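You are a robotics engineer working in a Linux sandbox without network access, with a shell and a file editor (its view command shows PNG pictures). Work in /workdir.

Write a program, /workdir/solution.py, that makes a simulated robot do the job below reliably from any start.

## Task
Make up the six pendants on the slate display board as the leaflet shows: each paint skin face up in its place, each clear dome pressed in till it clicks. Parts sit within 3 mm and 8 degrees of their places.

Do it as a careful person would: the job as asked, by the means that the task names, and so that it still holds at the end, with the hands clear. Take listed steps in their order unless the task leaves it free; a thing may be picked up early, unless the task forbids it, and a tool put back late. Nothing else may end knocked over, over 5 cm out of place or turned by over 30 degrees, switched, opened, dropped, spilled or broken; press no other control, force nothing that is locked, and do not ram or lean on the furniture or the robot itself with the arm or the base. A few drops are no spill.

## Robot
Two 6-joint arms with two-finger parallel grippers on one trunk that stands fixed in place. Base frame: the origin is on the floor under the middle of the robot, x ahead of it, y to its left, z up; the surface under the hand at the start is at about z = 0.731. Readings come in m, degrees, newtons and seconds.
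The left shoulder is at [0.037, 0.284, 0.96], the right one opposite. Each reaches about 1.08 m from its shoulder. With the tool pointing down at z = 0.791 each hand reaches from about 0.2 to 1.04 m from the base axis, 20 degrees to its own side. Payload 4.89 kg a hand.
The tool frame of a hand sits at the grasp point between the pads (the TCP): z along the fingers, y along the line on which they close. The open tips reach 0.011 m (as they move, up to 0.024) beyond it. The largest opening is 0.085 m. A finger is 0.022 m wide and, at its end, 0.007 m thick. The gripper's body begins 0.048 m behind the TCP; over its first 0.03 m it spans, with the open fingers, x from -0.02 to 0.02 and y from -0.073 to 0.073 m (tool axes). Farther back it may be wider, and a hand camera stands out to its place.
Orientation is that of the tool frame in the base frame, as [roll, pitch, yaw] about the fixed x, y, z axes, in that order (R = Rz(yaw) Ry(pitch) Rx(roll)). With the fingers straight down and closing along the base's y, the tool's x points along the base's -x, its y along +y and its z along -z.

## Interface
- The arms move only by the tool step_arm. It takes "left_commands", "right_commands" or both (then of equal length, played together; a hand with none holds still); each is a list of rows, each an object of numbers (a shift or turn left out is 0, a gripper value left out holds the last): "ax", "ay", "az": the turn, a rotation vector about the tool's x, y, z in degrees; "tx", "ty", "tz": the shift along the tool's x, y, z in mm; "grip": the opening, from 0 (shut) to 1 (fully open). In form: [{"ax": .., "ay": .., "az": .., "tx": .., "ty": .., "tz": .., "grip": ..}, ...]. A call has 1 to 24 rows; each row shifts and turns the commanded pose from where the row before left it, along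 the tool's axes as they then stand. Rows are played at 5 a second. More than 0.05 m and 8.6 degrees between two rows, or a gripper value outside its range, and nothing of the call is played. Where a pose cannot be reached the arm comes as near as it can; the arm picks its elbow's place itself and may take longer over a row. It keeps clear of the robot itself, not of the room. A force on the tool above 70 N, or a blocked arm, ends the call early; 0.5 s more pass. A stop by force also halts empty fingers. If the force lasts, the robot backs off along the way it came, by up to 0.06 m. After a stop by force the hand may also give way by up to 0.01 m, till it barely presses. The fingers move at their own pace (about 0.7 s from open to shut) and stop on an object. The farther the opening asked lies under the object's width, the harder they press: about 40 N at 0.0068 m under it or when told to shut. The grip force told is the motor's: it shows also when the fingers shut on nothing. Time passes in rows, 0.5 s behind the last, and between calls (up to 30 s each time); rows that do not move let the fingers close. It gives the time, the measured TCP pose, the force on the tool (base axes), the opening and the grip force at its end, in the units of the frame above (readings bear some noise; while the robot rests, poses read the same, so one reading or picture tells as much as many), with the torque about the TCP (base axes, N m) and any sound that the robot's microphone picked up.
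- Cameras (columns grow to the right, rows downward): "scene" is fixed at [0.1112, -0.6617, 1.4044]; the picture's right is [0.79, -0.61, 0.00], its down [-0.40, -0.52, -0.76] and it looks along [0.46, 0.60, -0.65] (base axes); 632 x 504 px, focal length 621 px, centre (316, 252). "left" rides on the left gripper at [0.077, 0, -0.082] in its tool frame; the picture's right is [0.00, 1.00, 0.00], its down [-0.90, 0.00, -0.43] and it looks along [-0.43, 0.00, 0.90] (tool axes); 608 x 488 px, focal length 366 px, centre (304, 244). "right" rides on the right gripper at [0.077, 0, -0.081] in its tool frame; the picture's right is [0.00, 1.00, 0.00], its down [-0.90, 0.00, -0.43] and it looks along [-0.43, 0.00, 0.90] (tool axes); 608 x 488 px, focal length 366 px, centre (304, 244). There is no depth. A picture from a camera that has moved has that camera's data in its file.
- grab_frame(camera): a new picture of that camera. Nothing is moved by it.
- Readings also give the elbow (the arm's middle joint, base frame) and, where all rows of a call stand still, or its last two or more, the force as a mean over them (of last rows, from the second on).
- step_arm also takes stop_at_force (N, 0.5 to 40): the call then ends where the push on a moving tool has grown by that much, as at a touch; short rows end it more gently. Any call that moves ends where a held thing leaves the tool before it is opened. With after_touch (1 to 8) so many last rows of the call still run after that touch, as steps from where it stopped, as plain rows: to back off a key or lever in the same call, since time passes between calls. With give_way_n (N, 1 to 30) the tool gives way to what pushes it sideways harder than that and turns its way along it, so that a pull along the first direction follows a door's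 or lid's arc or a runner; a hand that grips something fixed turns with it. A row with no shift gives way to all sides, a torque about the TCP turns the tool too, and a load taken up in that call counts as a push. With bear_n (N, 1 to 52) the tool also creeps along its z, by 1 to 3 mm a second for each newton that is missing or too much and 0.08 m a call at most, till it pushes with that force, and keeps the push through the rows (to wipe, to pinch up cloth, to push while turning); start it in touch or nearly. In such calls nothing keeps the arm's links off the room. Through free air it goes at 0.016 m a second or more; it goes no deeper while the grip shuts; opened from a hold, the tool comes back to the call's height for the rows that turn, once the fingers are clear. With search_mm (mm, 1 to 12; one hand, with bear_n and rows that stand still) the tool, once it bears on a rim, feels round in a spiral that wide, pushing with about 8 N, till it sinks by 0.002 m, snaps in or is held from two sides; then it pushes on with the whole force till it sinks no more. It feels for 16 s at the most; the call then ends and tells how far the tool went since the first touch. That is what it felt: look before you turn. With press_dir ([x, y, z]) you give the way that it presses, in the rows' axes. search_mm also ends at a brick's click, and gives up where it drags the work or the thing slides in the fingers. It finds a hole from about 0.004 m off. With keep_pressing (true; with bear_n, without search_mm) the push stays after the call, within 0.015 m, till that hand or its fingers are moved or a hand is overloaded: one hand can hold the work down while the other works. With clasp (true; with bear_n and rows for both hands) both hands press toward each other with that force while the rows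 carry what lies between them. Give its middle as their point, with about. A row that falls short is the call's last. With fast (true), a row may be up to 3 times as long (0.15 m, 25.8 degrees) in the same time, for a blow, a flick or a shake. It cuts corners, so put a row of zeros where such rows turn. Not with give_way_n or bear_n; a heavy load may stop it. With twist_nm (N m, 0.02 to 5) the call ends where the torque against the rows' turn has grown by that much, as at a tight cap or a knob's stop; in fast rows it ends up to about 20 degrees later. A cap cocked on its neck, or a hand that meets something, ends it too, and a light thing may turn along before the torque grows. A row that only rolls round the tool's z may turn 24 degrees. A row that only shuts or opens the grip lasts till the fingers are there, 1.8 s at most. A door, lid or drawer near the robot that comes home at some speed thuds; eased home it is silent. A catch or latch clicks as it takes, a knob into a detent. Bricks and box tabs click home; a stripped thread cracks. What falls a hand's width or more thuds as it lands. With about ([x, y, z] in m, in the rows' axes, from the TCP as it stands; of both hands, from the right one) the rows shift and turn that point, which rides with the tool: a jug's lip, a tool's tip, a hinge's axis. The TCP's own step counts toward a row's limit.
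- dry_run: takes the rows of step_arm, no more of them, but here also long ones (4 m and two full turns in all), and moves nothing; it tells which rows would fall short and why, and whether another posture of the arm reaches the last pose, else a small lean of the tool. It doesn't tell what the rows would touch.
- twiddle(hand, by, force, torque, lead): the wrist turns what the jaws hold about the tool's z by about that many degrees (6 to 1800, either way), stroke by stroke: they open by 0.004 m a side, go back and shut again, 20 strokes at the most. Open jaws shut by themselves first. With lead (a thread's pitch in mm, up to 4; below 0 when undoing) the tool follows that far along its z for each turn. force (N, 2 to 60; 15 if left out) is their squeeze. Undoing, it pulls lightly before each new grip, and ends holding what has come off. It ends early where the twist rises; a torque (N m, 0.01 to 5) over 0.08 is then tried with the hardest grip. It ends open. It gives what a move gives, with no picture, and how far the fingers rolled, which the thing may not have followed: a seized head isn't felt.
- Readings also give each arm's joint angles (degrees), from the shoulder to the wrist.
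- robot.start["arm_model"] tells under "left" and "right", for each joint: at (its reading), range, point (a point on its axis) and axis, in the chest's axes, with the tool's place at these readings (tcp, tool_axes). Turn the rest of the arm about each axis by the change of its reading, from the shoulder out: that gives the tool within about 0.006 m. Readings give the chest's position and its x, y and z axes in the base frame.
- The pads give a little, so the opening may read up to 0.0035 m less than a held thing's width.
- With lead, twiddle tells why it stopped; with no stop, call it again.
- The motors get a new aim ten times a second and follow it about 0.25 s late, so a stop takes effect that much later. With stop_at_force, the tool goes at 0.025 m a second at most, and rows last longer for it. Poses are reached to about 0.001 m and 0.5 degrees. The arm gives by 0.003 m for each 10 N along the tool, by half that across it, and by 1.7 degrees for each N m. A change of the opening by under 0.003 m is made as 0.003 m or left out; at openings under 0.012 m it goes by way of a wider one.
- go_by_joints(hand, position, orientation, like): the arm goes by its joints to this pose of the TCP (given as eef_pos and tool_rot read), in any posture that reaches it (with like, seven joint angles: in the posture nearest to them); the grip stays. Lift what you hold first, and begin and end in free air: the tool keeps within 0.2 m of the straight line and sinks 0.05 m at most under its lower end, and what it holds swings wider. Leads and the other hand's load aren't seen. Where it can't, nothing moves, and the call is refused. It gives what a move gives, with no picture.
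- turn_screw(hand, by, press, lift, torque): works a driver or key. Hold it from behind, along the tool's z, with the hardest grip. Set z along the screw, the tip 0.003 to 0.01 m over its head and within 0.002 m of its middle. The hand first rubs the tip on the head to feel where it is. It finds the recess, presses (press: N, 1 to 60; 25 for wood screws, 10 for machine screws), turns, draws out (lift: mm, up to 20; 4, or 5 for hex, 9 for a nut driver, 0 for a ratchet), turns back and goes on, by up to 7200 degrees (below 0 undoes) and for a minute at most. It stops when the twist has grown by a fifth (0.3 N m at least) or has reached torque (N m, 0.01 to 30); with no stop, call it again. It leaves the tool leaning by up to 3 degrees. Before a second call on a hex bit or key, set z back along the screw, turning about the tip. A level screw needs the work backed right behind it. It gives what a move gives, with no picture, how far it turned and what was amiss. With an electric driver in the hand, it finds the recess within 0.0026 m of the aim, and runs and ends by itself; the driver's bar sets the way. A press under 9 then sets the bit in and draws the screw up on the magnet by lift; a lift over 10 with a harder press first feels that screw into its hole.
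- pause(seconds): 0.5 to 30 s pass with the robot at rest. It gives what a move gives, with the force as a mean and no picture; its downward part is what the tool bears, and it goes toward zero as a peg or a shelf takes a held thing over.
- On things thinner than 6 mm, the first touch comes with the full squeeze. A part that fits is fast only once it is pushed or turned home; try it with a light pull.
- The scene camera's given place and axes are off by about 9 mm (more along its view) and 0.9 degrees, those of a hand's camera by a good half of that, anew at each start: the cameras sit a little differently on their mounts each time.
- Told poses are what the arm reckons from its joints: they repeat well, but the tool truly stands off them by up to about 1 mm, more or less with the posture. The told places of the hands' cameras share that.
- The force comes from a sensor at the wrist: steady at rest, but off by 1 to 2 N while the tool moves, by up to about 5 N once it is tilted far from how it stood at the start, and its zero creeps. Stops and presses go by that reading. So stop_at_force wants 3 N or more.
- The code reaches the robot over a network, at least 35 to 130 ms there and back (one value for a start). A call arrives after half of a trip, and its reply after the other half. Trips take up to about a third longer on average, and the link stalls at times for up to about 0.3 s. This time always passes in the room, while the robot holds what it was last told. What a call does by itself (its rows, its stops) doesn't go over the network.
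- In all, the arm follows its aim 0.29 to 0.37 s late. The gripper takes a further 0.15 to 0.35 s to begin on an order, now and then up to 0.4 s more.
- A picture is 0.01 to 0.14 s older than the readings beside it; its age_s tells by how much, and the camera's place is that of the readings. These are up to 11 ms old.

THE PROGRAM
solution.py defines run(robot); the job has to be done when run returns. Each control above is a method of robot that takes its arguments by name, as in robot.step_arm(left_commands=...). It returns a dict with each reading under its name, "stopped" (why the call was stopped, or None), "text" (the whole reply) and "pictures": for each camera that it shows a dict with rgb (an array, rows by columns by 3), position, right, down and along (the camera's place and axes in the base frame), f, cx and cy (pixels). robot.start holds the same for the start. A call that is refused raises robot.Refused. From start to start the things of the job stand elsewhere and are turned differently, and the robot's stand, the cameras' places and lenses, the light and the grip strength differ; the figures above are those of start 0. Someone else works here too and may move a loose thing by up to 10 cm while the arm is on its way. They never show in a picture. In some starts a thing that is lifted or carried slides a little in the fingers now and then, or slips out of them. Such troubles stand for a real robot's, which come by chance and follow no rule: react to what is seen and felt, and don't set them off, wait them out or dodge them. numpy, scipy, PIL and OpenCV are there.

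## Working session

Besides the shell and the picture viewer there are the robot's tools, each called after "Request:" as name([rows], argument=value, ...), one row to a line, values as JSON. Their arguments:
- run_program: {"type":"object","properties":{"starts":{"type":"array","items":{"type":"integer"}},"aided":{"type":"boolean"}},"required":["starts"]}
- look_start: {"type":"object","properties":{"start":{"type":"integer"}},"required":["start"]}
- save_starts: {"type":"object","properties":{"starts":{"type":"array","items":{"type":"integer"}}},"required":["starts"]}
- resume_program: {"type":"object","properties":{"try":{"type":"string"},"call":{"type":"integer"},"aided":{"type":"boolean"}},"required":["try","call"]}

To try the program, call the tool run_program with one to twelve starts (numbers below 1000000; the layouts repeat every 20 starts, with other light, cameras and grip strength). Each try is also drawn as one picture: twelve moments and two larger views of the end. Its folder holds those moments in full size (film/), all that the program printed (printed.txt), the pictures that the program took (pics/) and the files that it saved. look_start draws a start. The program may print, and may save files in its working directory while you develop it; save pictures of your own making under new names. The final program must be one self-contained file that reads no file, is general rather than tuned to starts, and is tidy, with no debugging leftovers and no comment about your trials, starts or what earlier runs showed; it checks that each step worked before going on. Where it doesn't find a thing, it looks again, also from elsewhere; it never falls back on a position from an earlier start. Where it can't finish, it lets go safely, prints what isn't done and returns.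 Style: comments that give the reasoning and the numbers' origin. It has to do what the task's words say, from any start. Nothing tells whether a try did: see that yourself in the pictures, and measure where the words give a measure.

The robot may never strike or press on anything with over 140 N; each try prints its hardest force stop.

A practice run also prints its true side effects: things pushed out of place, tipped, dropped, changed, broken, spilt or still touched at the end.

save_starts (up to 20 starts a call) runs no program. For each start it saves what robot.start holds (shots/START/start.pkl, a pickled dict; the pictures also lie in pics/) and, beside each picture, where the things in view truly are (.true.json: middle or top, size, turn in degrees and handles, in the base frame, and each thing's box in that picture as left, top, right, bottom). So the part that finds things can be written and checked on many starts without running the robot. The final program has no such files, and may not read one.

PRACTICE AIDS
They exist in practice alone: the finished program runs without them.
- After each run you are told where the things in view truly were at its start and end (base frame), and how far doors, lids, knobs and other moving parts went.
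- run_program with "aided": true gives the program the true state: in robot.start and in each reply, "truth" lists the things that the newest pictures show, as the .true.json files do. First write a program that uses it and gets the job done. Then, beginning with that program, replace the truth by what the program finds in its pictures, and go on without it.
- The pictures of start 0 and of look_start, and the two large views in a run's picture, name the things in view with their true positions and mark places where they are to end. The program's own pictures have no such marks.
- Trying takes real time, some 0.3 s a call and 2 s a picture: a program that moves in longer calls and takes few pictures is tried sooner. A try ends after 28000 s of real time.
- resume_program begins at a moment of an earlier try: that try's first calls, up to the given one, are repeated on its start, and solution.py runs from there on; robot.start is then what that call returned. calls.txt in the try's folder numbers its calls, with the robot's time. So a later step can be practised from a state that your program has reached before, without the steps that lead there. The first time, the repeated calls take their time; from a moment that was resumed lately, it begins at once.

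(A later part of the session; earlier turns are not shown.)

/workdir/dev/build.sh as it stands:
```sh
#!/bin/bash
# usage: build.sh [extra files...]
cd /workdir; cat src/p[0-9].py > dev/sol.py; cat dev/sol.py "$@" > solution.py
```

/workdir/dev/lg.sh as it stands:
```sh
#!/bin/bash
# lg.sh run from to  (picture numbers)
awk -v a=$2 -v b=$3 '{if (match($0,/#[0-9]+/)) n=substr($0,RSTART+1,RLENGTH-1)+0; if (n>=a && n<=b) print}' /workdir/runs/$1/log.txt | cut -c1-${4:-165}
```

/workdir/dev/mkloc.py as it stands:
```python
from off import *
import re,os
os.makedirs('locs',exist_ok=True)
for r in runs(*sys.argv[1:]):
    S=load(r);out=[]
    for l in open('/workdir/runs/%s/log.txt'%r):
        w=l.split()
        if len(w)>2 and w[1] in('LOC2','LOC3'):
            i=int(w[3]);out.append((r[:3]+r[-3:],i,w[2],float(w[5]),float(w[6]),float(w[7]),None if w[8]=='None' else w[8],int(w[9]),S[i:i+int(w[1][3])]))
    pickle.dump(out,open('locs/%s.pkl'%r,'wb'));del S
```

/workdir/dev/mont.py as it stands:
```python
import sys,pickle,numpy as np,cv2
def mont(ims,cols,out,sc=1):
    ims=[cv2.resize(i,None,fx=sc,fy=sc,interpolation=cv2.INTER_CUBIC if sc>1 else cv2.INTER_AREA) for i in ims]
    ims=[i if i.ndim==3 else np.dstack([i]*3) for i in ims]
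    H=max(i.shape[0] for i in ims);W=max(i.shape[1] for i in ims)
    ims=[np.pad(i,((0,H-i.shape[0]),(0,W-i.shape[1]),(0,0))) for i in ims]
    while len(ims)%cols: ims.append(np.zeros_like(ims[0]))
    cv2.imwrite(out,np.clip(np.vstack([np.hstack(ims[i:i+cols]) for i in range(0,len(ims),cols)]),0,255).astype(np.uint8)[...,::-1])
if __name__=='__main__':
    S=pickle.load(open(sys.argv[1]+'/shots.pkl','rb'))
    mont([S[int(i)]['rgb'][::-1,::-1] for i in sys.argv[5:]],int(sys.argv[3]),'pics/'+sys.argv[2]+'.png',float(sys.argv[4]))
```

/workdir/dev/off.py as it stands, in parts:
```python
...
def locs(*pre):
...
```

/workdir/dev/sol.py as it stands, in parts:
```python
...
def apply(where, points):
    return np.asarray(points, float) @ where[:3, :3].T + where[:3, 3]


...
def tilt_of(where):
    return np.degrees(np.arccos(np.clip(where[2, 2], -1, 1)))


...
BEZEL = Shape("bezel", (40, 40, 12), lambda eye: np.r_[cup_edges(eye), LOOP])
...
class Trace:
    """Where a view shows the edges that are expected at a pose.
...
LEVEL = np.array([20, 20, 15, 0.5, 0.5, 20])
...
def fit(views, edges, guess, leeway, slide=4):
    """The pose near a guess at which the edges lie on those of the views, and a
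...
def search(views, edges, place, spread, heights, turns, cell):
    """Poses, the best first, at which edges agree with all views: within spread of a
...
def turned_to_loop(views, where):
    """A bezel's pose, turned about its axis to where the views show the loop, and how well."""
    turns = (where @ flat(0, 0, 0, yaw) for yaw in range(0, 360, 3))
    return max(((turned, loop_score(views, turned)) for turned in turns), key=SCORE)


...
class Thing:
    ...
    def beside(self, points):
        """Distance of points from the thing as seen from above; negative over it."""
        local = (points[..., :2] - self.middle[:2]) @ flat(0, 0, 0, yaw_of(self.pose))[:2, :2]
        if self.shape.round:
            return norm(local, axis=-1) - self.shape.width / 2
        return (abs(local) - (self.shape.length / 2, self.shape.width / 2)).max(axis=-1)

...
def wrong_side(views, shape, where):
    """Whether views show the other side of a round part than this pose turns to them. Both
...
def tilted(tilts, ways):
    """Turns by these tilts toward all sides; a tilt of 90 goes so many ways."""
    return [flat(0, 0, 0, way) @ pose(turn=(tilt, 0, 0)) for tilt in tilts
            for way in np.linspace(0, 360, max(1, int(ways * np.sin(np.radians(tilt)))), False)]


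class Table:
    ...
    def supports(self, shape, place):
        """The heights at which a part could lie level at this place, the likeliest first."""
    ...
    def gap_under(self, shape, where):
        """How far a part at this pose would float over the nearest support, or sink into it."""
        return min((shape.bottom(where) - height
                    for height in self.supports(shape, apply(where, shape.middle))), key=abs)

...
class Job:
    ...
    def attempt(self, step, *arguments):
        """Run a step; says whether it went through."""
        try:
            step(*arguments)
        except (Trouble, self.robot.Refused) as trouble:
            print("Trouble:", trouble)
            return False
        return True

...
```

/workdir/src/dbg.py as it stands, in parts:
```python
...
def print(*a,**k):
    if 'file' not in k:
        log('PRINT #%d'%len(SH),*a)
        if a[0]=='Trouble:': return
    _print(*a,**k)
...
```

Request:
run_program(starts=[205,206,212,203,208,209,214,216,217,218,219,220], aided=true)

```text
start 205: the program ran to its end; ended at 1166 s after 648 calls; force stops 0; side effects: none; picture: runs/025_start205/film.png
truly, at the start (base frame, m): slate display board middle [0.567, -0.031, 0.75], turned -123.0 degrees; display strip middle [0.394, 0.009, 0.748], turned -99.0 degrees; display strip middle [0.679, 0.208, 0.748], turned 92.0 degrees; pendant bezel middle [0.634, 0.359, 0.747], turned 1.0 degrees; red paint skin disc middle [0.591, -0.223, 0.762], turned -99.0 degrees; yellow paint skin disc middle [0.571, -0.345, 0.762], turned -99.0 degrees; pendant bezel middle [0.308, -0.061, 0.747], turned -7.0 degrees; green paint skin disc middle [0.529, -0.213, 0.762], turned -99.0 degrees; blue paint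 skin disc middle [0.51, -0.335, 0.762], turned -99.0 degrees; purple paint skin disc middle [0.52, -0.274, 0.762], turned -99.0 degrees; pendant bezel middle [0.508, 0.306, 0.747], turned 82.0 degrees; pink paint skin disc middle [0.581, -0.284, 0.762], turned -99.0 degrees; clear dome middle [0.359, -0.246, 0.755], turned 83.0 degrees; clear dome middle [0.308, -0.162, 0.749], turned 83.0 degrees; clear dome middle [0.303, -0.413, 0.749], turned -17.0 degrees; clear dome middle [0.291, -0.252, 0.749], turned 162.0 degrees
truly, at the end (base frame, m): slate display board middle [0.568, -0.031, 0.75], turned -123.0 degrees; display strip middle [0.601, -0.053, 0.761], turned -123.0 degrees; display strip middle [0.535, -0.01, 0.761], turned -123.0 degrees; pendant bezel middle [0.535, -0.01, 0.77], turned -124.0 degrees; red paint skin disc middle [0.63, -0.001, 0.769], turned -124.0 degrees; pendant bezel middle [0.634, -0.004, 0.77], turned -124.0 degrees; yellow paint skin disc middle [0.599, -0.049, 0.769], turned -124.0 degrees; pendant bezel middle [0.602, -0.052, 0.77], turned -123.0 degrees; green paint skin disc middle [0.566, -0.098, 0.769], turned -122.0 degrees; pendant bezel middle [0.505, -0.059, 0.77], turned -123.0 degrees; blue paint skin disc middle [0.563, 0.043, 0.769], turned -124.0 degrees; pendant bezel middle [0.571, -0.101, 0.77], turned -124.0 degrees; purple paint skin disc middle [0.531, -0.007, 0.769], turned -119.0 degrees; pendant bezel middle [0.567, 0.039, 0.77], turned -123.0 degrees; pink paint skin disc middle [0.501, -0.057, 0.769], turned -124.0 degrees; clear dome middle [0.598, -0.05, 0.779], turned 81.0 degrees
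All six pendants are made up.

start 206: the program ran to its end; ended at 1406 s after 760 calls; force stops 0; side effects: none; picture: runs/025_start206/film.png
truly, at the start (base frame, m): slate display board middle [0.801, 0.242, 0.735], turned -104.0 degrees; display strip middle [0.596, 0.213, 0.733], turned -103.0 degrees; display strip middle [0.879, 0.576, 0.733], turned 27.0 degrees; pendant bezel middle [0.673, 0.485, 0.732], turned 51.0 degrees; red paint skin disc middle [0.864, 0.01, 0.747], turned -87.0 degrees; pendant bezel middle [0.552, 0.508, 0.732], turned -56.0 degrees; yellow paint skin disc middle [0.87, -0.114, 0.747], turned -87.0 degrees; pendant bezel middle [0.624, 0.404, 0.732], turned 176.0 degrees; green paint skin disc middle [0.802, 0.006, 0.747], turned -87.0 degrees; pendant bezel middle [0.528, 0.403, 0.732], turned -2.0 degrees; blue paint skin disc middle [0.808, -0.118, 0.747], turned -87.0 degrees; pendant bezel middle [0.63, 0.619, 0.732], turned 57.0 degrees; purple paint skin disc middle [0.805, -0.056, 0.747], turned -87.0 degrees; pendant bezel middle [0.827, 0.433, 0.732], turned 84.0 degrees; clear dome middle [0.723, 0.033, 0.738], turned 56.0 degrees; clear dome middle [0.694, -0.219, 0.733], turned -137.0 degrees
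truly, at the end (base frame, m): slate display board middle [0.801, 0.242, 0.735], turned -104.0 degrees; display strip middle [0.84, 0.232, 0.746], turned -104.0 degrees; display strip middle [0.763, 0.251, 0.746], turned -104.0 degrees; pendant bezel middle [0.827, 0.175, 0.755], turned -105.0 degrees; red paint skin disc middle [0.851, 0.289, 0.754], turned -102.0 degrees; pendant bezel middle [0.764, 0.251, 0.755], turned -104.0 degrees; yellow paint skin disc middle [0.836, 0.233, 0.754], turned -102.0 degrees; pendant bezel middle [0.841, 0.232, 0.755], turned -103.0 degrees; green paint skin disc middle [0.821, 0.177, 0.754], turned -104.0 degrees; pendant bezel middle [0.778, 0.307, 0.755], turned -103.0 degrees; blue paint skin disc middle [0.772, 0.308, 0.754], turned -104.0 degrees; pendant bezel middle [0.75, 0.194, 0.755], turned -105.0 degrees; purple paint skin disc middle [0.759, 0.251, 0.754], turned -104.0 degrees; pendant bezel middle [0.856, 0.288, 0.755], turned -107.0 degrees; pink paint skin disc middle [0.744, 0.195, 0.754], turned -104.0 degrees; clear dome middle [0.851, 0.289, 0.764], turned 43.0 degrees
All six pendants are made up.

start 212: the program ran to its end; ended at 1229 s after 661 calls; force stops 0; side effects: none; picture: runs/025_start212/film.png
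truly, at the start (base frame, m): slate display board middle [0.679, 0.181, 0.754], turned -89.0 degrees; display strip middle [0.494, 0.096, 0.752], turned -43.0 degrees; display strip middle [0.603, 0.54, 0.752], turned -175.0 degrees; pendant bezel middle [0.355, 0.48, 0.751], turned -22.0 degrees; red paint skin disc middle [0.769, 0.026, 0.766], turned -74.0 degrees; yellow paint skin disc middle [0.802, -0.094, 0.766], turned -74.0 degrees; pendant bezel middle [0.415, 0.391, 0.751], turned 1.0 degrees; green paint skin disc middle [0.709, 0.009, 0.766], turned -74.0 degrees; pendant bezel middle [0.443, 0.569, 0.751], turned -32.0 degrees; blue paint skin disc middle [0.743, -0.111, 0.766], turned -74.0 degrees; pendant bezel middle [0.668, 0.439, 0.751], turned -19.0 degrees; purple paint skin disc middle [0.726, -0.051, 0.766], turned -74.0 degrees; pendant bezel middle [0.485, 0.324, 0.751], turned 42.0 degrees; pink paint skin disc middle [0.786, -0.034, 0.766], turned -74.0 degrees; clear dome middle [0.712, -0.204, 0.752], turned -142.0 degrees; clear dome middle [0.914, -0.119, 0.752], turned 76.0 degrees
truly, at the end (base frame, m): slate display board middle [0.679, 0.181, 0.754], turned -89.0 degrees; display strip middle [0.72, 0.181, 0.765], turned -89.0 degrees; display strip middle [0.64, 0.181, 0.765], turned -89.0 degrees; pendant bezel middle [0.64, 0.239, 0.774], turned -88.0 degrees; red paint skin disc middle [0.716, 0.239, 0.773], turned -94.0 degrees; pendant bezel middle [0.642, 0.123, 0.774], turned -88.0 degrees; yellow paint skin disc middle [0.715, 0.18, 0.773], turned -90.0 degrees; pendant bezel middle [0.722, 0.123, 0.774], turned -90.0 degrees; green paint skin disc middle [0.717, 0.122, 0.773], turned -86.0 degrees; pendant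 bezel middle [0.641, 0.181, 0.774], turned -90.0 degrees; blue paint skin disc middle [0.635, 0.238, 0.773], turned -88.0 degrees; pendant bezel middle [0.72, 0.239, 0.774], turned -87.0 degrees; purple paint skin disc middle [0.636, 0.181, 0.773], turned -94.0 degrees; pendant bezel middle [0.721, 0.181, 0.774], turned -87.0 degrees; pink paint skin disc middle [0.636, 0.123, 0.773], turned -85.0 degrees; clear dome middle [0.635, 0.239, 0.783], turned -142.0 degrees
All six pendants are made up.

start 203: the program ran to its end; ended at 1340 s after 706 calls; force stops 0; side effects: none; picture: runs/025_start203/film.png
truly, at the start (base frame, m): slate display board middle [0.665, 0.138, 0.748], turned -82.0 degrees; display strip middle [0.507, 0.168, 0.746], turned -100.0 degrees; display strip middle [0.821, 0.406, 0.746], turned -77.0 degrees; pendant bezel middle [0.533, 0.3, 0.745], turned -87.0 degrees; red paint skin disc middle [0.703, -0.056, 0.76], turned -105.0 degrees; pendant bezel middle [0.663, 0.513, 0.745], turned 160.0 degrees; yellow paint skin disc middle [0.671, -0.176, 0.76], turned -105.0 degrees; pendant bezel middle [0.663, 0.448, 0.745], turned -101.0 degrees; green paint skin disc middle [0.643, -0.04, 0.76], turned -105.0 degrees; pendant bezel middle [0.466, 0.393, 0.745], turned 39.0 degrees; blue paint skin disc middle [0.611, -0.159, 0.76], turned -105.0 degrees; pendant bezel middle [0.678, 0.312, 0.745], turned -140.0 degrees; purple paint skin disc middle [0.627, -0.1, 0.76], turned -105.0 degrees; pendant bezel middle [0.534, 0.558, 0.745], turned 175.0 degrees; pink paint skin disc middle [0.687, -0.116, 0.76], turned -105.0 degrees; clear dome middle [0.447, -0.091, 0.753], turned 63.0 degrees
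truly, at the end (base frame, m): slate display board middle [0.665, 0.138, 0.748], turned -82.0 degrees; display strip middle [0.705, 0.144, 0.759], turned -82.0 degrees; display strip middle [0.626, 0.132, 0.759], turned -82.0 degrees; pendant bezel middle [0.707, 0.145, 0.768], turned -82.0 degrees; red paint skin disc middle [0.694, 0.201, 0.767], turned -86.0 degrees; pendant bezel middle [0.627, 0.132, 0.768], turned -80.0 degrees; yellow paint skin disc middle [0.702, 0.144, 0.767], turned -79.0 degrees; pendant bezel middle [0.714, 0.087, 0.768], turned -82.0 degrees; green paint skin disc middle [0.709, 0.087, 0.767], turned -82.0 degrees; pendant bezel middle [0.619, 0.19, 0.768], turned -83.0 degrees; blue paint skin disc middle [0.613, 0.19, 0.767], turned -84.0 degrees; pendant bezel middle [0.699, 0.202, 0.768], turned -82.0 degrees; purple paint skin disc middle [0.621, 0.131, 0.767], turned -80.0 degrees; pendant bezel middle [0.635, 0.075, 0.768], turned -82.0 degrees; pink paint skin disc middle [0.63, 0.075, 0.767], turned -86.0 degrees; clear dome middle [0.702, 0.144, 0.777], turned 70.0 degrees
All six pendants are made up.

start 208: the program ran to its end; ended at 1261 s after 669 calls; force stops 0; side effects: none; picture: runs/025_start208/film.png
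truly, at the start (base frame, m): slate display board middle [0.674, 0.148, 0.743], turned -89.0 degrees; display strip middle [0.52, 0.212, 0.741], turned -86.0 degrees; display strip middle [0.732, 0.388, 0.741], turned 82.0 degrees; pendant bezel middle [0.524, 0.372, 0.74], turned 140.0 degrees; red paint skin disc middle [0.751, -0.05, 0.755], turned -86.0 degrees; pendant bezel middle [0.519, 0.588, 0.74], turned -71.0 degrees; yellow paint skin disc middle [0.761, -0.173, 0.755], turned -86.0 degrees; pendant bezel middle [0.542, 0.496, 0.74], turned 33.0 degrees; green paint skin disc middle [0.69, -0.055, 0.755], turned -86.0 degrees; pendant bezel middle [0.429, 0.353, 0.74], turned 153.0 degrees; blue paint skin disc middle [0.699, -0.178, 0.755], turned -86.0 degrees; pendant bezel middle [0.626, 0.341, 0.74], turned -30.0 degrees; purple paint skin disc middle [0.694, -0.116, 0.755], turned -86.0 degrees; pendant bezel middle [0.417, 0.506, 0.74], turned -66.0 degrees; pink paint skin disc middle [0.756, -0.112, 0.755], turned -86.0 degrees; clear dome middle [0.582, -0.077, 0.747], turned -89.0 degrees
truly, at the end (base frame, m): slate display board middle [0.674, 0.148, 0.743], turned -89.0 degrees; display strip middle [0.714, 0.149, 0.754], turned -89.0 degrees; display strip middle [0.634, 0.149, 0.754], turned -89.0 degrees; pendant bezel middle [0.716, 0.149, 0.763], turned -89.0 degrees; red paint skin disc middle [0.71, 0.205, 0.762], turned -92.0 degrees; pendant bezel middle [0.636, 0.091, 0.763], turned -89.0 degrees; yellow paint skin disc middle [0.711, 0.148, 0.762], turned -88.0 degrees; pendant bezel middle [0.634, 0.207, 0.763], turned -90.0 degrees; green paint skin disc middle [0.711, 0.092, 0.762], turned -89.0 degrees; pendant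 bezel middle [0.716, 0.091, 0.763], turned -90.0 degrees; blue paint skin disc middle [0.63, 0.207, 0.762], turned -86.0 degrees; pendant bezel middle [0.715, 0.206, 0.763], turned -89.0 degrees; purple paint skin disc middle [0.63, 0.148, 0.762], turned -87.0 degrees; pendant bezel middle [0.636, 0.149, 0.763], turned -90.0 degrees; pink paint skin disc middle [0.631, 0.092, 0.762], turned -86.0 degrees; clear dome middle [0.711, 0.149, 0.772], turned -88.0 degrees
All six pendants are made up.

start 209: the program ran to its end; ended at 1148 s after 649 calls; force stops 0; side effects: none; picture: runs/025_start209/film.png
truly, at the start (base frame, m): slate display board middle [0.621, 0.132, 0.749], turned -88.0 degrees; display strip middle [0.373, 0.147, 0.747], turned 99.0 degrees; display strip middle [0.622, 0.425, 0.747], turned -23.0 degrees; pendant bezel middle [0.392, 0.49, 0.745], turned 108.0 degrees; red paint skin disc middle [0.721, -0.03, 0.761], turned -80.0 degrees; pendant bezel middle [0.401, 0.417, 0.745], turned 78.0 degrees; yellow paint skin disc middle [0.742, -0.152, 0.761], turned -80.0 degrees; pendant bezel middle [0.43, 0.343, 0.745], turned 57.0 degrees; green paint skin disc middle [0.66, -0.04, 0.761], turned -80.0 degrees; pendant bezel middle [0.502, 0.557, 0.745], turned -176.0 degrees; blue paint skin disc middle [0.681, -0.162, 0.761], turned -80.0 degrees; pendant bezel middle [0.43, 0.568, 0.745], turned 97.0 degrees; purple paint skin disc middle [0.67, -0.101, 0.761], turned -80.0 degrees; pendant bezel middle [0.517, 0.286, 0.745], turned 9.0 degrees; pink paint skin disc middle [0.732, -0.091, 0.761], turned -80.0 degrees; clear dome middle [0.494, 0.038, 0.747], turned 110.0 degrees
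truly, at the end (base frame, m): slate display board middle [0.621, 0.132, 0.749], turned -88.0 degrees; display strip middle [0.662, 0.134, 0.76], turned -88.0 degrees; display strip middle [0.582, 0.131, 0.76], turned -88.0 degrees; pendant bezel middle [0.581, 0.189, 0.768], turned -89.0 degrees; red paint skin disc middle [0.655, 0.192, 0.768], turned -91.0 degrees; pendant bezel middle [0.666, 0.076, 0.768], turned -90.0 degrees; yellow paint skin disc middle [0.658, 0.133, 0.768], turned -82.0 degrees; pendant bezel middle [0.662, 0.134, 0.768], turned -89.0 degrees; pendant bezel middle [0.583, 0.131, 0.768], turned -89.0 degrees; blue paint skin disc middle [0.577, 0.19, 0.768], turned -94.0 degrees; pendant bezel middle [0.584, 0.073, 0.768], turned -88.0 degrees; purple paint skin disc middle [0.578, 0.131, 0.768], turned -85.0 degrees; pendant bezel middle [0.661, 0.192, 0.768], turned -91.0 degrees; pink paint skin disc middle [0.578, 0.073, 0.768], turned -84.0 degrees; clear dome middle [0.656, 0.192, 0.777], turned 112.0 degrees; clear dome middle [0.579, 0.073, 0.777], turned -55.0 degrees
All six pendants are made up.

start 214: the program ran to its end; ended at 1428 s after 794 calls; force stops 0; side effects: none; picture: runs/025_start214/film.png
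truly, at the start (base frame, m): slate display board middle [0.747, 0.19, 0.746], turned -108.0 degrees; display strip middle [0.582, 0.257, 0.744], turned -96.0 degrees; display strip middle [1.018, 0.445, 0.744], turned 158.0 degrees; pendant bezel middle [0.858, 0.595, 0.742], turned -126.0 degrees; red paint skin disc middle [0.809, -0.009, 0.758], turned -110.0 degrees; pendant bezel middle [0.854, 0.522, 0.742], turned 61.0 degrees; yellow paint skin disc middle [0.766, -0.125, 0.758], turned -110.0 degrees; pendant bezel middle [0.754, 0.385, 0.742], turned -113.0 degrees; green paint skin disc middle [0.751, 0.013, 0.758], turned -110.0 degrees; pendant bezel middle [0.912, 0.371, 0.742], turned -151.0 degrees; blue paint skin disc middle [0.708, -0.104, 0.758], turned -110.0 degrees; pendant bezel middle [0.664, 0.399, 0.742], turned -160.0 degrees; purple paint skin disc middle [0.729, -0.045, 0.758], turned -110.0 degrees; pendant bezel middle [0.748, 0.515, 0.742], turned 99.0 degrees; pink paint skin disc middle [0.787, -0.067, 0.758], turned -110.0 degrees; clear dome middle [0.56, 0.017, 0.75], turned 61.0 degrees
truly, at the end (base frame, m): slate display board middle [0.747, 0.19, 0.746], turned -108.0 degrees; display strip middle [0.786, 0.177, 0.757], turned -108.0 degrees; display strip middle [0.71, 0.202, 0.757], turned -108.0 degrees; pendant bezel middle [0.693, 0.146, 0.765], turned -108.0 degrees; red paint skin disc middle [0.801, 0.233, 0.765], turned -104.0 degrees; pendant bezel middle [0.711, 0.201, 0.765], turned -108.0 degrees; yellow paint skin disc middle [0.781, 0.178, 0.765], turned -112.0 degrees; pendant bezel middle [0.806, 0.232, 0.765], turned -107.0 degrees; green paint skin disc middle [0.763, 0.125, 0.765], turned -109.0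 degrees; pendant bezel middle [0.768, 0.122, 0.765], turned -109.0 degrees; blue paint skin disc middle [0.725, 0.259, 0.765], turned -112.0 degrees; pendant bezel middle [0.787, 0.177, 0.765], turned -109.0 degrees; purple paint skin disc middle [0.706, 0.203, 0.765], turned -113.0 degrees; pendant bezel middle [0.73, 0.257, 0.765], turned -109.0 degrees; pink paint skin disc middle [0.688, 0.149, 0.765], turned -104.0 degrees; clear dome middle [0.782, 0.178, 0.774], turned 73.0 degrees
All six pendants are made up.

start 216: the program ran to its end; ended at 1229 s after 693 calls; force stops 0; side effects: none; picture: runs/025_start216/film.png
truly, at the start (base frame, m): slate display board middle [0.75, 0.182, 0.751], turned -107.0 degrees; display strip middle [0.605, 0.36, 0.749], turned 53.0 degrees; display strip middle [0.977, 0.483, 0.749], turned 7.0 degrees; pendant bezel middle [0.64, 0.573, 0.747], turned -10.0 degrees; red paint skin disc middle [0.806, -0.036, 0.763], turned -106.0 degrees; pendant bezel middle [0.765, 0.468, 0.747], turned 26.0 degrees; yellow paint skin disc middle [0.772, -0.155, 0.763], turned -106.0 degrees; pendant bezel middle [0.789, 0.55, 0.747], turned -29.0 degrees; green paint skin disc middle [0.746, -0.019, 0.763], turned -106.0 degrees; pendant bezel middle [0.662, 0.655, 0.747], turned -53.0 degrees; blue paint skin disc middle [0.712, -0.139, 0.763], turned -106.0 degrees; pendant bezel middle [0.63, 0.503, 0.747], turned 175.0 degrees; purple paint skin disc middle [0.729, -0.079, 0.763], turned -106.0 degrees; pendant bezel middle [0.838, 0.334, 0.747], turned 152.0 degrees; pink paint skin disc middle [0.789, -0.096, 0.763], turned -106.0 degrees; clear dome middle [0.611, 0.217, 0.749], turned -26.0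 degrees
truly, at the end (base frame, m): slate display board middle [0.75, 0.182, 0.751], turned -107.0 degrees; display strip middle [0.789, 0.17, 0.762], turned -107.0 degrees; display strip middle [0.713, 0.195, 0.762], turned -107.0 degrees; pendant bezel middle [0.715, 0.194, 0.77], turned -108.0 degrees; red paint skin disc middle [0.802, 0.225, 0.77], turned -104.0 degrees; pendant bezel middle [0.791, 0.17, 0.77], turned -107.0 degrees; yellow paint skin disc middle [0.786, 0.171, 0.77], turned -105.0 degrees; pendant bezel middle [0.731, 0.25, 0.77], turned -107.0 degrees; green paint skin disc middle [0.768, 0.115, 0.77], turned -104.0 degrees; pendant bezel middle [0.698, 0.139, 0.77], turned -107.0 degrees; blue paint skin disc middle [0.726, 0.252, 0.77], turned -106.0 degrees; pendant bezel middle [0.773, 0.114, 0.77], turned -107.0 degrees; purple paint skin disc middle [0.71, 0.196, 0.77], turned -104.0 degrees; pendant bezel middle [0.807, 0.225, 0.77], turned -105.0 degrees; pink paint skin disc middle [0.693, 0.139, 0.77], turned -104.0 degrees; clear dome middle [0.802, 0.226, 0.779], turned -13.0 degrees
All six pendants are made up.

start 217: the program ran to its end; ended at 1493 s after 740 calls; force stops 0; side effects: none; picture: runs/025_start217/film.png
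truly, at the start (base frame, m): slate display board middle [0.787, 0.191, 0.735], turned -87.0 degrees; display strip middle [0.617, 0.203, 0.733], turned -87.0 degrees; display strip middle [0.974, 0.504, 0.733], turned -150.0 degrees; pendant bezel middle [0.771, 0.58, 0.732], turned -131.0 degrees; red paint skin disc middle [0.872, -0.048, 0.747], turned -87.0 degrees; pendant bezel middle [0.589, 0.553, 0.732], turned -51.0 degrees; yellow paint skin disc middle [0.879, -0.172, 0.747], turned -87.0 degrees; pendant bezel middle [0.569, 0.368, 0.732], turned 75.0 degrees; green paint skin disc middle [0.81, -0.052, 0.747], turned -87.0 degrees; pendant bezel middle [0.753, 0.417, 0.732], turned -61.0 degrees; blue paint skin disc middle [0.817, -0.176, 0.747], turned -87.0 degrees; pendant bezel middle [0.664, 0.369, 0.732], turned -90.0 degrees; purple paint skin disc middle [0.813, -0.114, 0.747], turned -87.0 degrees; pendant bezel middle [0.854, 0.377, 0.732], turned -91.0 degrees; pink paint skin disc middle [0.875, -0.11, 0.747], turned -87.0 degrees; clear dome middle [0.629, -0.064, 0.74], turned 97.0 degrees
truly, at the end (base frame, m): slate display board middle [0.787, 0.191, 0.735], turned -87.0 degrees; display strip middle [0.827, 0.193, 0.746], turned -87.0 degrees; display strip middle [0.748, 0.188, 0.746], turned -87.0 degrees; pendant bezel middle [0.749, 0.188, 0.755], turned -86.0 degrees; red paint skin disc middle [0.821, 0.25, 0.754], turned -88.0 degrees; pendant bezel middle [0.752, 0.13, 0.755], turned -86.0 degrees; yellow paint skin disc middle [0.825, 0.193, 0.754], turned -87.0 degrees; pendant bezel middle [0.745, 0.246, 0.755], turned -88.0 degrees; green paint skin disc middle [0.826, 0.134, 0.754], turned -83.0 degrees; pendant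 bezel middle [0.829, 0.193, 0.755], turned -86.0 degrees; blue paint skin disc middle [0.739, 0.246, 0.754], turned -89.0 degrees; pendant bezel middle [0.832, 0.135, 0.755], turned -85.0 degrees; purple paint skin disc middle [0.744, 0.188, 0.754], turned -83.0 degrees; pendant bezel middle [0.826, 0.251, 0.755], turned -85.0 degrees; pink paint skin disc middle [0.748, 0.13, 0.754], turned -84.0 degrees; clear dome middle [0.74, 0.246, 0.764], turned 100.0 degrees
All six pendants are made up.

start 218: the program ran to its end; ended at 1144 s after 642 calls; force stops 0; side effects: none; picture: runs/025_start218/film.png
truly, at the start (base frame, m): slate display board middle [0.73, 0.24, 0.744], turned 134.0 degrees; display strip middle [0.556, 0.194, 0.742], turned -60.0 degrees; display strip middle [0.6, 0.644, 0.742], turned 42.0 degrees; pendant bezel middle [0.501, 0.472, 0.741], turned 130.0 degrees; red paint skin disc middle [0.864, 0.116, 0.756], turned -49.0 degrees; pendant bezel middle [0.448, 0.32, 0.741], turned 16.0 degrees; yellow paint skin disc middle [0.946, 0.022, 0.756], turned -49.0 degrees; pendant bezel middle [0.678, 0.426, 0.741], turned 72.0 degrees; green paint skin disc middle [0.817, 0.075, 0.756], turned -49.0 degrees; pendant bezel middle [0.402, 0.465, 0.741], turned -77.0 degrees; blue paint skin disc middle [0.899, -0.018, 0.756], turned -49.0 degrees; pendant bezel middle [0.538, 0.391, 0.741], turned 133.0 degrees; purple paint skin disc middle [0.858, 0.028, 0.756], turned -49.0 degrees; pink paint skin disc middle [0.905, 0.069, 0.756], turned -49.0 degrees; clear dome middle [0.685, -0.158, 0.743], turned 66.0 degrees; clear dome middle [0.739, -0.247, 0.743], turned 39.0 degrees
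truly, at the end (base frame, m): slate display board middle [0.73, 0.24, 0.744], turned 134.0 degrees; display strip middle [0.76, 0.268, 0.755], turned -46.0 degrees; display strip middle [0.702, 0.212, 0.755], turned -46.0 degrees; pendant bezel middle [0.664, 0.256, 0.764], turned -48.0 degrees; red paint skin disc middle [0.718, 0.308, 0.763], turned -50.0 degrees; pendant bezel middle [0.802, 0.227, 0.764], turned -46.0 degrees; yellow paint skin disc middle [0.758, 0.266, 0.763], turned -44.0 degrees; pendant bezel middle [0.722, 0.311, 0.764], turned -46.0 degrees; green paint skin disc middle [0.798, 0.223, 0.763], turned -50.0 degrees; pendant bezel middle [0.704, 0.214, 0.764], turned -46.0 degrees; blue paint skin disc middle [0.66, 0.253, 0.763], turned -47.0 degrees; pendant bezel middle [0.762, 0.269, 0.764], turned -46.0 degrees; purple paint skin disc middle [0.7, 0.21, 0.763], turned -43.0 degrees; pendant bezel middle [0.743, 0.171, 0.764], turned -46.0 degrees; pink paint skin disc middle [0.74, 0.168, 0.763], turned -46.0 degrees; clear dome middle [0.66, 0.252, 0.773], turned 79.0 degrees
All six pendants are made up.

start 219: the program ran to its end; ended at 1097 s after 630 calls; force stops 0; side effects: none; picture: runs/025_start219/film.png
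truly, at the start (base frame, m): slate display board middle [0.515, 0.029, 0.743], turned -88.0 degrees; display strip middle [0.326, 0.025, 0.741], turned -100.0 degrees; display strip middle [0.585, 0.39, 0.741], turned 76.0 degrees; pendant bezel middle [0.453, 0.438, 0.74], turned 97.0 degrees; red paint skin disc middle [0.541, -0.147, 0.755], turned -89.0 degrees; pendant bezel middle [0.341, 0.272, 0.74], turned -27.0 degrees; yellow paint skin disc middle [0.544, -0.271, 0.755], turned -89.0 degrees; pendant bezel middle [0.448, 0.197, 0.74], turned 72.0 degrees; green paint skin disc middle [0.479, -0.149, 0.755], turned -89.0 degrees; pendant bezel middle [0.235, 0.135, 0.74], turned 123.0 degrees; blue paint skin disc middle [0.482, -0.273, 0.755], turned -89.0 degrees; pendant bezel middle [0.376, 0.361, 0.74], turned -137.0 degrees; purple paint skin disc middle [0.481, -0.211, 0.755], turned -89.0 degrees; pendant bezel middle [0.525, 0.226, 0.74], turned -150.0 degrees; pink paint skin disc middle [0.543, -0.209, 0.755], turned -89.0 degrees; clear dome middle [0.625, -0.293, 0.741], turned -60.0 degrees
truly, at the end (base frame, m): slate display board middle [0.515, 0.029, 0.743], turned -88.0 degrees; display strip middle [0.556, 0.031, 0.754], turned -88.0 degrees; display strip middle [0.476, 0.028, 0.754], turned -88.0 degrees; pendant bezel middle [0.479, -0.03, 0.763], turned -88.0 degrees; red paint skin disc middle [0.55, 0.088, 0.762], turned -88.0 degrees; pendant bezel middle [0.475, 0.086, 0.763], turned -88.0 degrees; yellow paint skin disc middle [0.552, 0.03, 0.762], turned -88.0 degrees; pendant bezel middle [0.556, 0.089, 0.763], turned -89.0 degrees; green paint skin disc middle [0.555, -0.026, 0.762], turned -88.0 degrees; pendant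 bezel middle [0.559, -0.027, 0.763], turned -89.0 degrees; blue paint skin disc middle [0.47, 0.085, 0.762], turned -87.0 degrees; pendant bezel middle [0.477, 0.029, 0.763], turned -88.0 degrees; purple paint skin disc middle [0.472, 0.029, 0.762], turned -91.0 degrees; pendant bezel middle [0.557, 0.03, 0.763], turned -87.0 degrees; pink paint skin disc middle [0.474, -0.03, 0.762], turned -85.0 degrees; clear dome middle [0.552, 0.03, 0.772], turned -58.0 degrees
All six pendants are made up.

start 220: the program ran to its end; ended at 1089 s after 605 calls; force stops 0; side effects: none; picture: runs/025_start220/film.png
truly, at the start (base frame, m): slate display board middle [0.547, 0.093, 0.736], turned 170.0 degrees; display strip middle [0.352, 0.114, 0.734], turned -104.0 degrees; display strip middle [0.578, 0.477, 0.734], turned -60.0 degrees; pendant bezel middle [0.455, 0.362, 0.733], turned 140.0 degrees; red paint skin disc middle [0.626, -0.104, 0.748], turned -90.0 degrees; pendant bezel middle [0.318, 0.487, 0.733], turned -79.0 degrees; yellow paint skin disc middle [0.627, -0.228, 0.748], turned -90.0 degrees; pendant bezel middle [0.353, 0.299, 0.733], turned -165.0 degrees; green paint skin disc middle [0.564, -0.104, 0.748], turned -90.0 degrees; pendant bezel middle [0.559, 0.329, 0.733], turned -169.0 degrees; blue paint skin disc middle [0.565, -0.228, 0.748], turned -90.0 degrees; pendant bezel middle [0.761, 0.391, 0.733], turned -27.0 degrees; purple paint skin disc middle [0.564, -0.166, 0.748], turned -90.0 degrees; pendant bezel middle [0.455, 0.446, 0.733], turned -44.0 degrees; pink paint skin disc middle [0.626, -0.166, 0.748], turned -90.0 degrees; clear dome middle [0.335, -0.175, 0.735], turned 94.0 degrees
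truly, at the end (base frame, m): slate display board middle [0.547, 0.093, 0.736], turned 170.0 degrees; display strip middle [0.555, 0.131, 0.747], turned -10.0 degrees; display strip middle [0.541, 0.053, 0.747], turned -10.0 degrees; pendant bezel middle [0.556, 0.132, 0.756], turned -10.0 degrees; red paint skin disc middle [0.496, 0.137, 0.755], turned -13.0 degrees; pendant bezel middle [0.599, 0.044, 0.756], turned -9.0 degrees; yellow paint skin disc middle [0.554, 0.127, 0.755], turned -6.0 degrees; pendant bezel middle [0.484, 0.064, 0.756], turned -12.0 degrees; green paint skin disc middle [0.612, 0.118, 0.755], turned -6.0 degrees; pendant bezel middle [0.497, 0.142, 0.756], turned -9.0 degrees; blue paint skin disc middle [0.482, 0.058, 0.755], turned -11.0 degrees; pendant bezel middle [0.612, 0.122, 0.756], turned -7.0 degrees; purple paint skin disc middle [0.541, 0.048, 0.755], turned -8.0 degrees; pendant bezel middle [0.541, 0.054, 0.756], turned -8.0 degrees; pink paint skin disc middle [0.598, 0.04, 0.755], turned -9.0 degrees; clear dome middle [0.483, 0.059, 0.765], turned 84.0 degrees
All six pendants are made up.
```

```bash
cd /workdir; for d in runs/025*; do echo "== $(basename $d): $(grep -h 'PRINT\|DRAG\|GATHER' $d/log.txt | grep -v 'All six' | sed 's/.*PRINT //; s/Trouble: //' | cut -c1-60 | tr '\n' ';')"; done; cat start0/pics/000_scene.true.json 2>/dev/null | head -c 1200; ls start0/pics
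```

```text
== 025_start203: #30 the part does not sit in its seat;#40 the part is no longer where it was seen;#89 the part does not sit in its seat;
== 025_start205: #48 the part has slipped out;
== 025_start206: #58 the part does not sit in its seat;#95 the part has slipped out;#172 the part is no longer where it was seen;
== 025_start208: #47 the part is not under the fingers;#50 the part is no longer where it was seen;
== 025_start209: #65 the part does not sit in its seat;#73 the part is not under the fingers;#126 the part has slipped out;
== 025_start212: #44 the part does not sit in its seat; 924.8 gather GATHERED;#152 the part has slipped out;
== 025_start214: #44 the part does not sit in its seat;#62 the part is not under the fingers;#65 the part is no longer where it was seen;
== 025_start216: #33 the part is not under the fingers;#68 the part does not sit in its seat; 895.3 gather GATHERED;1033.9 gather GATHERED;#154 the part is no longer where it was seen;
== 025_start217: #68 the part is not under the fingers;#71 the part is no longer where it was seen;#92 the part does not sit in its seat;#173 the arm fell short of its goal;
== 025_start218: #15 the arm fell short of its goal;#51 the part does not sit in its seat;
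== 025_start219: 
== 025_start220: 
000_left.json
000_left.png
000_right.json
000_right.png
000_scene.json
000_scene.png
```

View /workdir/runs/025_start220/film.png

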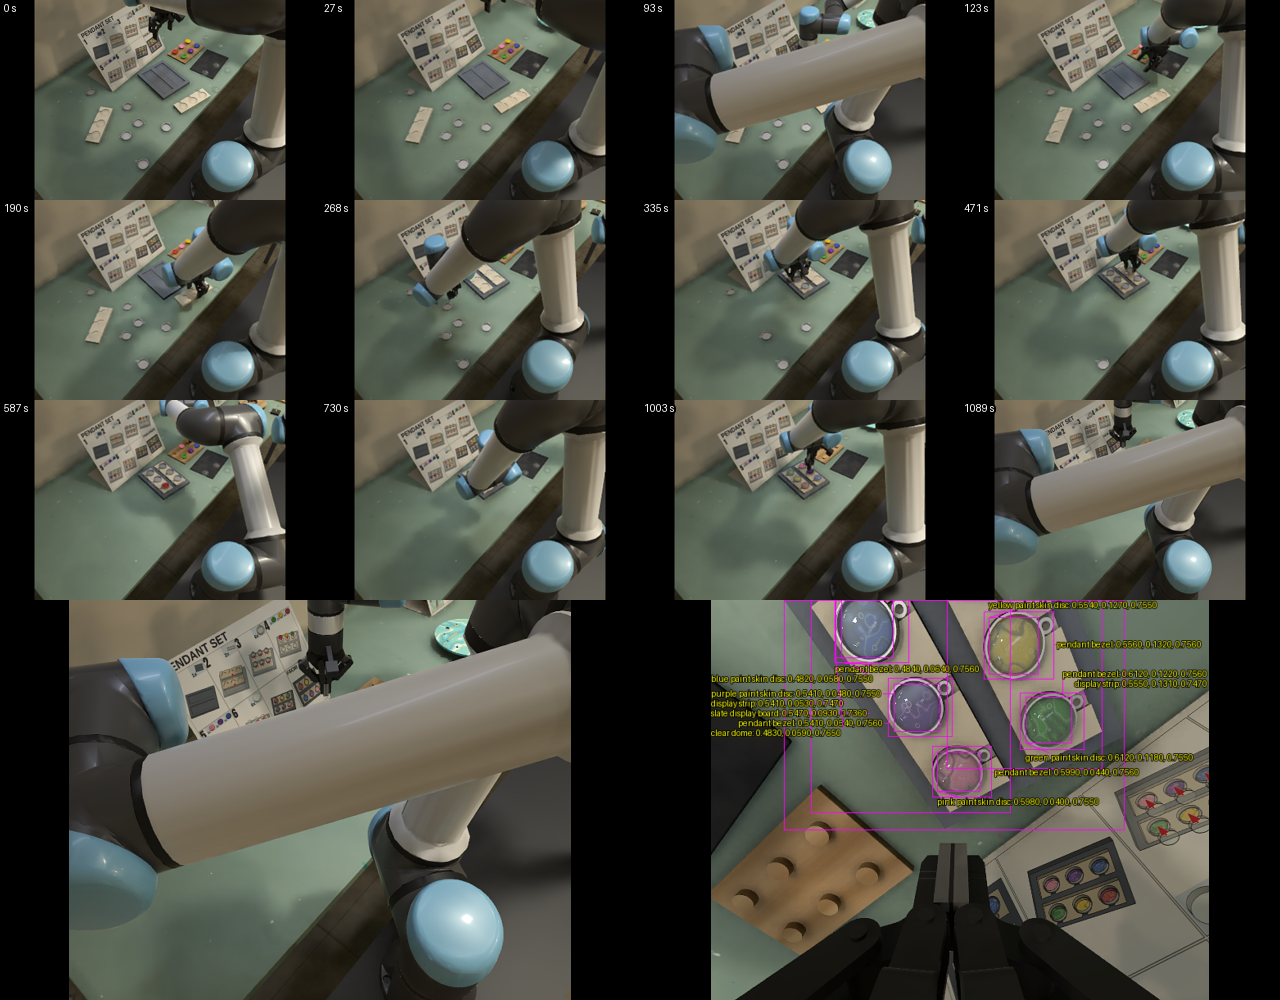

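```bash
cd /workdir; for d in runs/025*; do grep -B5 "does not sit" $d/log.txt | grep -v "PRINT\|locate_holder\|hold" | cut -c1-150 | sed "s/^/${d: -3} /"; done; cd dev; ./lg.sh 025_start217 170 174 150;  ./lg.sh 025_start218 0 16 150
```

```text
203  204.5 lower touch True tips 21.6 foot 15.1
203  215.5 lower touch True tips 20.8 foot 14.3
203  223.0 sits False #29 [56.43 -0.34  3.27  0.19 -2.21 -0.42] 0.00 TRUE d(-1.6 -0.3) foot752 y-83 t2
203 --
203  665.6 lower touch False tips 29.7 foot 23.3
203  673.4 LOC2 bezel 87 88 628 76 -83 None 22 False
203  673.4 sits False #88 [-0.13  0.1   0.27 -0.02 -0.12  0.24] 0.00 TRUE d(-0.2 0.5) foot762 y-82 t0
206  407.5 lower touch True tips 33.9 foot 28.1
206  411.7 lower touch True tips 33.8 foot 28.0
206  420.1 LOC2 bezel 56 57 822 177 -104 None 22 True
206  420.1 sits False #57 [ 0.26  0.98  1.75  5.35 -1.42 -9.74] 0.00 TRUE d(0.7 -0.5) foot748 y-114 t6
209  431.6 lower touch False tips 28.6 foot 22.6
209  438.9 LOC2 bezel 63 64 576 188 -88 None 22 False
209  438.9 sits False #64 [-0.64  0.2  -0.37  0.11 -0.03  0.08] 0.00 TRUE d(-0.6 0.5) foot763 y-89 t0
212  293.3 lower touch False tips 28.9 foot 23.2
212  300.9 LOC2 bezel 42 43 714 239 -89 None 22 False
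212  300.9 sits False #43 [0.05 0.16 0.16 0.12 0.04 0.24] 0.00 TRUE d(-1.2 0.1) foot768 y-89 t0
214  384.4 lower touch True tips 32.1 foot 26.5
214  390.8 lower touch True tips 32.0 foot 26.4
214  397.8 LOC2 bezel 42 43 800 233 -108 None 22 True
214  397.8 sits False #43 [0.11 0.27 1.75 5.   1.13 8.37] 0.00 TRUE d(0.0 -0.0) foot759 y-100 t6
216  464.3 lower touch False tips 28.2 foot 22.3
216  471.7 LOC2 bezel 66 67 727 251 -107 None 22 False
216  471.7 sits False #67 [-0.16  0.41 -0.67  0.2  -0.11  0.06] 0.00 TRUE d(0.7 -0.2) foot765 y-107 t0
217  603.8 lower touch False tips 28.3 foot 22.5
217  611.5 LOC2 bezel 90 91 741 247 -86 None 22 False
217  611.5 sits False #91 [-0.32  0.34 -0.54  0.07  0.04  0.35] 0.00 TRUE d(0.5 -1.1) foot749 y-86 t0
218  344.2 lower touch True tips 28.6 foot 22.8
218  351.2 LOC2 bezel 49 50 757 266 -46 None 22 True
218  351.2 sits False #50 [ -1.52   4.81  29.74 -52.29  -2.27  -4.6 ] 0.00 TRUE d(1.4 4.3) foot758 y-46 t0
1187.5 picked #171 (969.1 -76.1 727.1 y0.0 t0.6) 0.87 (969.0 -75.6 727.1 y0.0 t0.8) 0.93 
1191.7 hold #172 w34.4 at [ 6.87 -0.01 27.19] d [ 0.25 -0.26  0.37] rot [ 0.1   0.68 -0.03] sc 0.53 0.54
1191.7 locate_holder #172 (826.8 134.7 749.9 y-86.6 t0.1) 0.88 TRUE d(-0.4 -0.0) foot749 y-86 t0
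1199.0 lower touch False tips 37.8 foot 31.8
1207.3 PRINT #173 Trouble: the arm fell short of its goal
1218.8 lower touch True tips 46.1
1224.8 read snap None F[-9.6, 2.5, 38.9]
1226.6 press True
1226.6 find === dome of the blue pendant try 1 #173 (630.1 -65.1 732.5 y0.0 t0.1)
1231.4 examine #174 (629.2 -65.1 733.0 y-0.0 t0.0) level True TRUE d(0.2 -1.1) foot732 y97 t0
1231.4 pick left cost 0.0 open 49 tool (629.2 -65.1 759.2 y30.0 t180.0) -> (740.3 246.3 783.5 y33.4 t180.0)
1241.0 lower touch False tips 11.0
  93.6 lower touch True tips 11.5
  95.2 calibrate right [-4.47  0.61  0.76 -0.06 -0.09  0.05] on strip (555.7 194.0 735.4 y-60.4 t0.2) TRUE d(-0.3 0.0) foot735 y-60 t0
 100.1 PRINT #15 Trouble: the arm fell short of its goal
 135.3 survey z 735.4 board(730,239) strip(600,637) strip(555,194) skin rest(879,46) mat(719,-43) bezel(452,310) bezel(398,459) bezel(319,482) bezel(6
 135.3 find === upper strip try 1 #16 (555.6 194.6 735.4 y-60.3 t0.2)
 179.8 lower touch True tips 17.9
 181.3 calibrate left [ 4.33 -1.72  1.18  0.25  0.03  0.46] on board (730.0 240.5 735.0 y-46.6 t0.1) TRUE d(0.0 0.5) foot735 y134 t0
```

```bash
cd /workdir; dev/build.sh; cd dev; python mkloc.py 025; ./lg.sh 025_start203 20 42 175; cat > t58.py <<'E'
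from off import *
import sol
for r,i,V,tb,q,T in locs('025'):
    if q.shape is not BEZEL or (r[3:],i) not in [('203',87),('209',63),('212',42),('216',66),('217',90),('218',49)]: continue
    w,s=fit(V,cup_edges,q.pose,LEVEL,7)
    print(r,i,'%.2f'%s,'gap %.1f'%tb.gap_under(BEZEL,w),wrong_side(V,BEZEL,w),[(len(t.points),round(t.score,2)) for t in [Trace(v,floor_edges,w,1,1) for v in V]],'loop %.2f'%turned_to_loop(V,w)[1],tb.supports(BEZEL,q.middle),[(t.shape.name,round(t.top-tb.z)) for t in tb.things if not t.shape.round and t.beside(q.middle)<4],[(t.shape.name,t.middle-q.middle) for t in tb.things if t.shape.round and t is not q and norm(t.middle-q.middle)<30])
    G=search(V,cup_edges,q.middle,22,tb.z+np.arange(-5,48,2.5),tilted((0,180),1),1);print('    ',[(apply(g,BEZEL.middle)-q.middle,round(tilt_of(g)),round(tb.gap_under(BEZEL,g),1)) for g in G[:4]])
E
python t58.py
```

```text
 164.2 find === upper strip try 1 #23 (507.7 169.8 738.9 y-101.1 t0.4)
 171.1 examine #24 (517.8 225.0 739.3 y-101.0 t0.1) level True 
 171.1 pick left cost 14.1 open 65 tool (517.8 224.9 765.0 y-101.0 t179.9) -> (704.3 143.2 777.9 y-83.2 t180.0)
 185.1 lower touch False tips 7.6
 189.0 picked #26 (516.3 225.3 739.2 y-101.0 t0.2) 0.58 (515.5 225.3 739.2 y-101.0 t0.3) 0.56 
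 192.7 hold #27 w58.3 at [-0.21 -1.11 25.67] d [-0.35  0.15  0.48] rot [-0.03  0.04 -0.05] sc 0.57 0.57
 192.7 locate_holder #27 (663.3 139.3 739.2 y-83.2 t0.1) 0.93 TRUE d(-1.7 1.3) foot739 y-82 t0
 204.5 lower touch True tips 21.6 foot 15.1
 215.5 lower touch True tips 20.8 foot 14.3
 223.0 locate_holder #28 (664.3 139.0 738.9 y-83.2 t0.1) 0.88 TRUE d(-0.7 1.0) foot739 y-82 t0
 223.0 sits False #29 [56.43 -0.34  3.27  0.19 -2.21 -0.42] 0.00 TRUE d(-1.6 -0.3) foot752 y-83 t2
 223.0 PRINT #30 Trouble: the part does not sit in its seat
 223.0 find === upper strip try 2 #30 (710.4 87.7 755.5 y-83.6 t2.2)
 236.3 examine #31 (711.0 88.2 755.8 y-83.1 t2.1) level True TRUE d(-1.0 0.2) foot752 y-83 t2
 236.3 pick right cost 0.7 open 72 tool (710.8 89.1 781.5 y-83.1 t177.9) -> (704.0 143.7 777.9 y-83.2 t180.0)
 247.8 lower touch False tips 26.5
 252.1 picked #33 (711.0 87.8 755.8 y-83.1 t2.3) 0.94 (711.3 87.9 755.8 y-83.0 t2.3) 0.95 TRUE d(-0.7 -0.1) foot752 y-83 t2
 255.1 hold #34 w58.1 at [-0.36 -0.06 25.77] d [0.04 0.22 0.3 ] rot [0.01 0.06 0.  ] sc 0.94 0.94
 255.1 locate_holder #34 (664.5 138.9 739.2 y-82.7 t0.1) 0.96 TRUE d(-0.5 0.9) foot739 y-82 t0
 267.5 lower touch True tips 19.3 foot 12.7
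 276.3 locate_holder #35 (664.3 138.9 738.9 y-82.7 t0.4) 0.89 TRUE d(-0.7 0.9) foot739 y-82 t0
 276.3 sits True #36 [-0.49  0.15 -0.23  0.33  0.19  0.16] 0.00 TRUE d(-1.0 0.4) foot752 y-82 t0
 276.3 find === lower strip try 1 #37 (506.9 167.9 739.7 y-101.0 t0.3)
 283.3 LOC2 strip 37 38 507 168 -101 None 22 False
 295.8 PRINT #40 Trouble: the part is no longer where it was seen
 295.8 find === lower strip try 2 #40 (820.5 405.6 740.8 y-77.5 t0.5)
 313.6 examine #41 (820.0 405.9 738.9 y-77.4 t0.1) level True TRUE d(-1.0 -0.1) foot739 y-77 t0
 313.6 pick left cost 17.2 open 72 tool (819.9 406.3 766.6 y102.6 t164.0) -> (624.5 134.2 780.0 y97.3 t164.0)
 327.8 lower touch False tips 12.7
025203 87 0.86 gap -5.4 False [(38, 0.93), (34, 0.9)] loop 0.75 [np.float64(766.2210485985128)] [('strip', 27), ('board', 18)] []
     [(array([ 0.  , -1.  , -4.44]), 180, np.float64(-8.2)), (array([18.  ,  0.  , 30.56]), 180, np.float64(26.8)), (array([ 17.  , -10.  ,  -6.94]), 180, np.float64(-10.7))]
025209 63 0.83 gap -5.5 False [(39, 0.92), (34, 0.89)] loop 0.84 [np.float64(766.6055015755588)] [('strip', 27), ('board', 18)] []
     [(array([ 0.  , -1.  , -3.79]), 180, np.float64(-8.2)), (array([16.  , 17.  , 31.21]), 180, np.float64(26.8)), (array([15.  , 12.  , -3.79]), 180, np.float64(-8.2)), (array([  6.  , -22.  ,  31.21]), 180, np.float64(26.8))]
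025212 42 0.87 gap -5.2 False [(39, 0.93), (34, 0.89)] loop 0.93 [np.float64(771.604502183616)] [('strip', 27), ('board', 18)] []
     [(array([ 1.  ,  0.  , -4.32]), 180, np.float64(-8.2))]
025216 66 0.87 gap -5.3 False [(38, 0.93), (34, 0.91)] loop 0.84 [np.float64(769.6037697798303)] [('strip', 27), ('board', 18)] []
     [(array([-1. ,  0. , -3.5]), 180, np.float64(-8.2)), (array([22. , 12. , 26.5]), 180, np.float64(21.8))]
025217 90 0.87 gap -5.5 False [(37, 0.95), (35, 0.94)] loop 0.82 [np.float64(753.9771391104765)] [('strip', 27), ('board', 18)] []
     [(array([-1.  ,  0.  , -3.62]), 180, np.float64(-8.2)), (array([14.  , 12.  , -6.12]), 180, np.float64(-10.7)), (array([16.  , 20.  , 31.38]), 180, np.float64(26.8)), (array([ 13.  ,   9.  , -21.12]), 180, np.float64(-25.7))]
025218 49 0.84 gap -4.9 False [(39, 0.96), (34, 0.55)] loop 0.87 [np.float64(762.0051168393974)] [('strip', 27), ('board', 18)] []
     [(array([ 0.  ,  1.  , -3.92]), 180, np.float64(-7.8)), (array([13.  , 10.  , 31.08]), 180, np.float64(27.2))]
```

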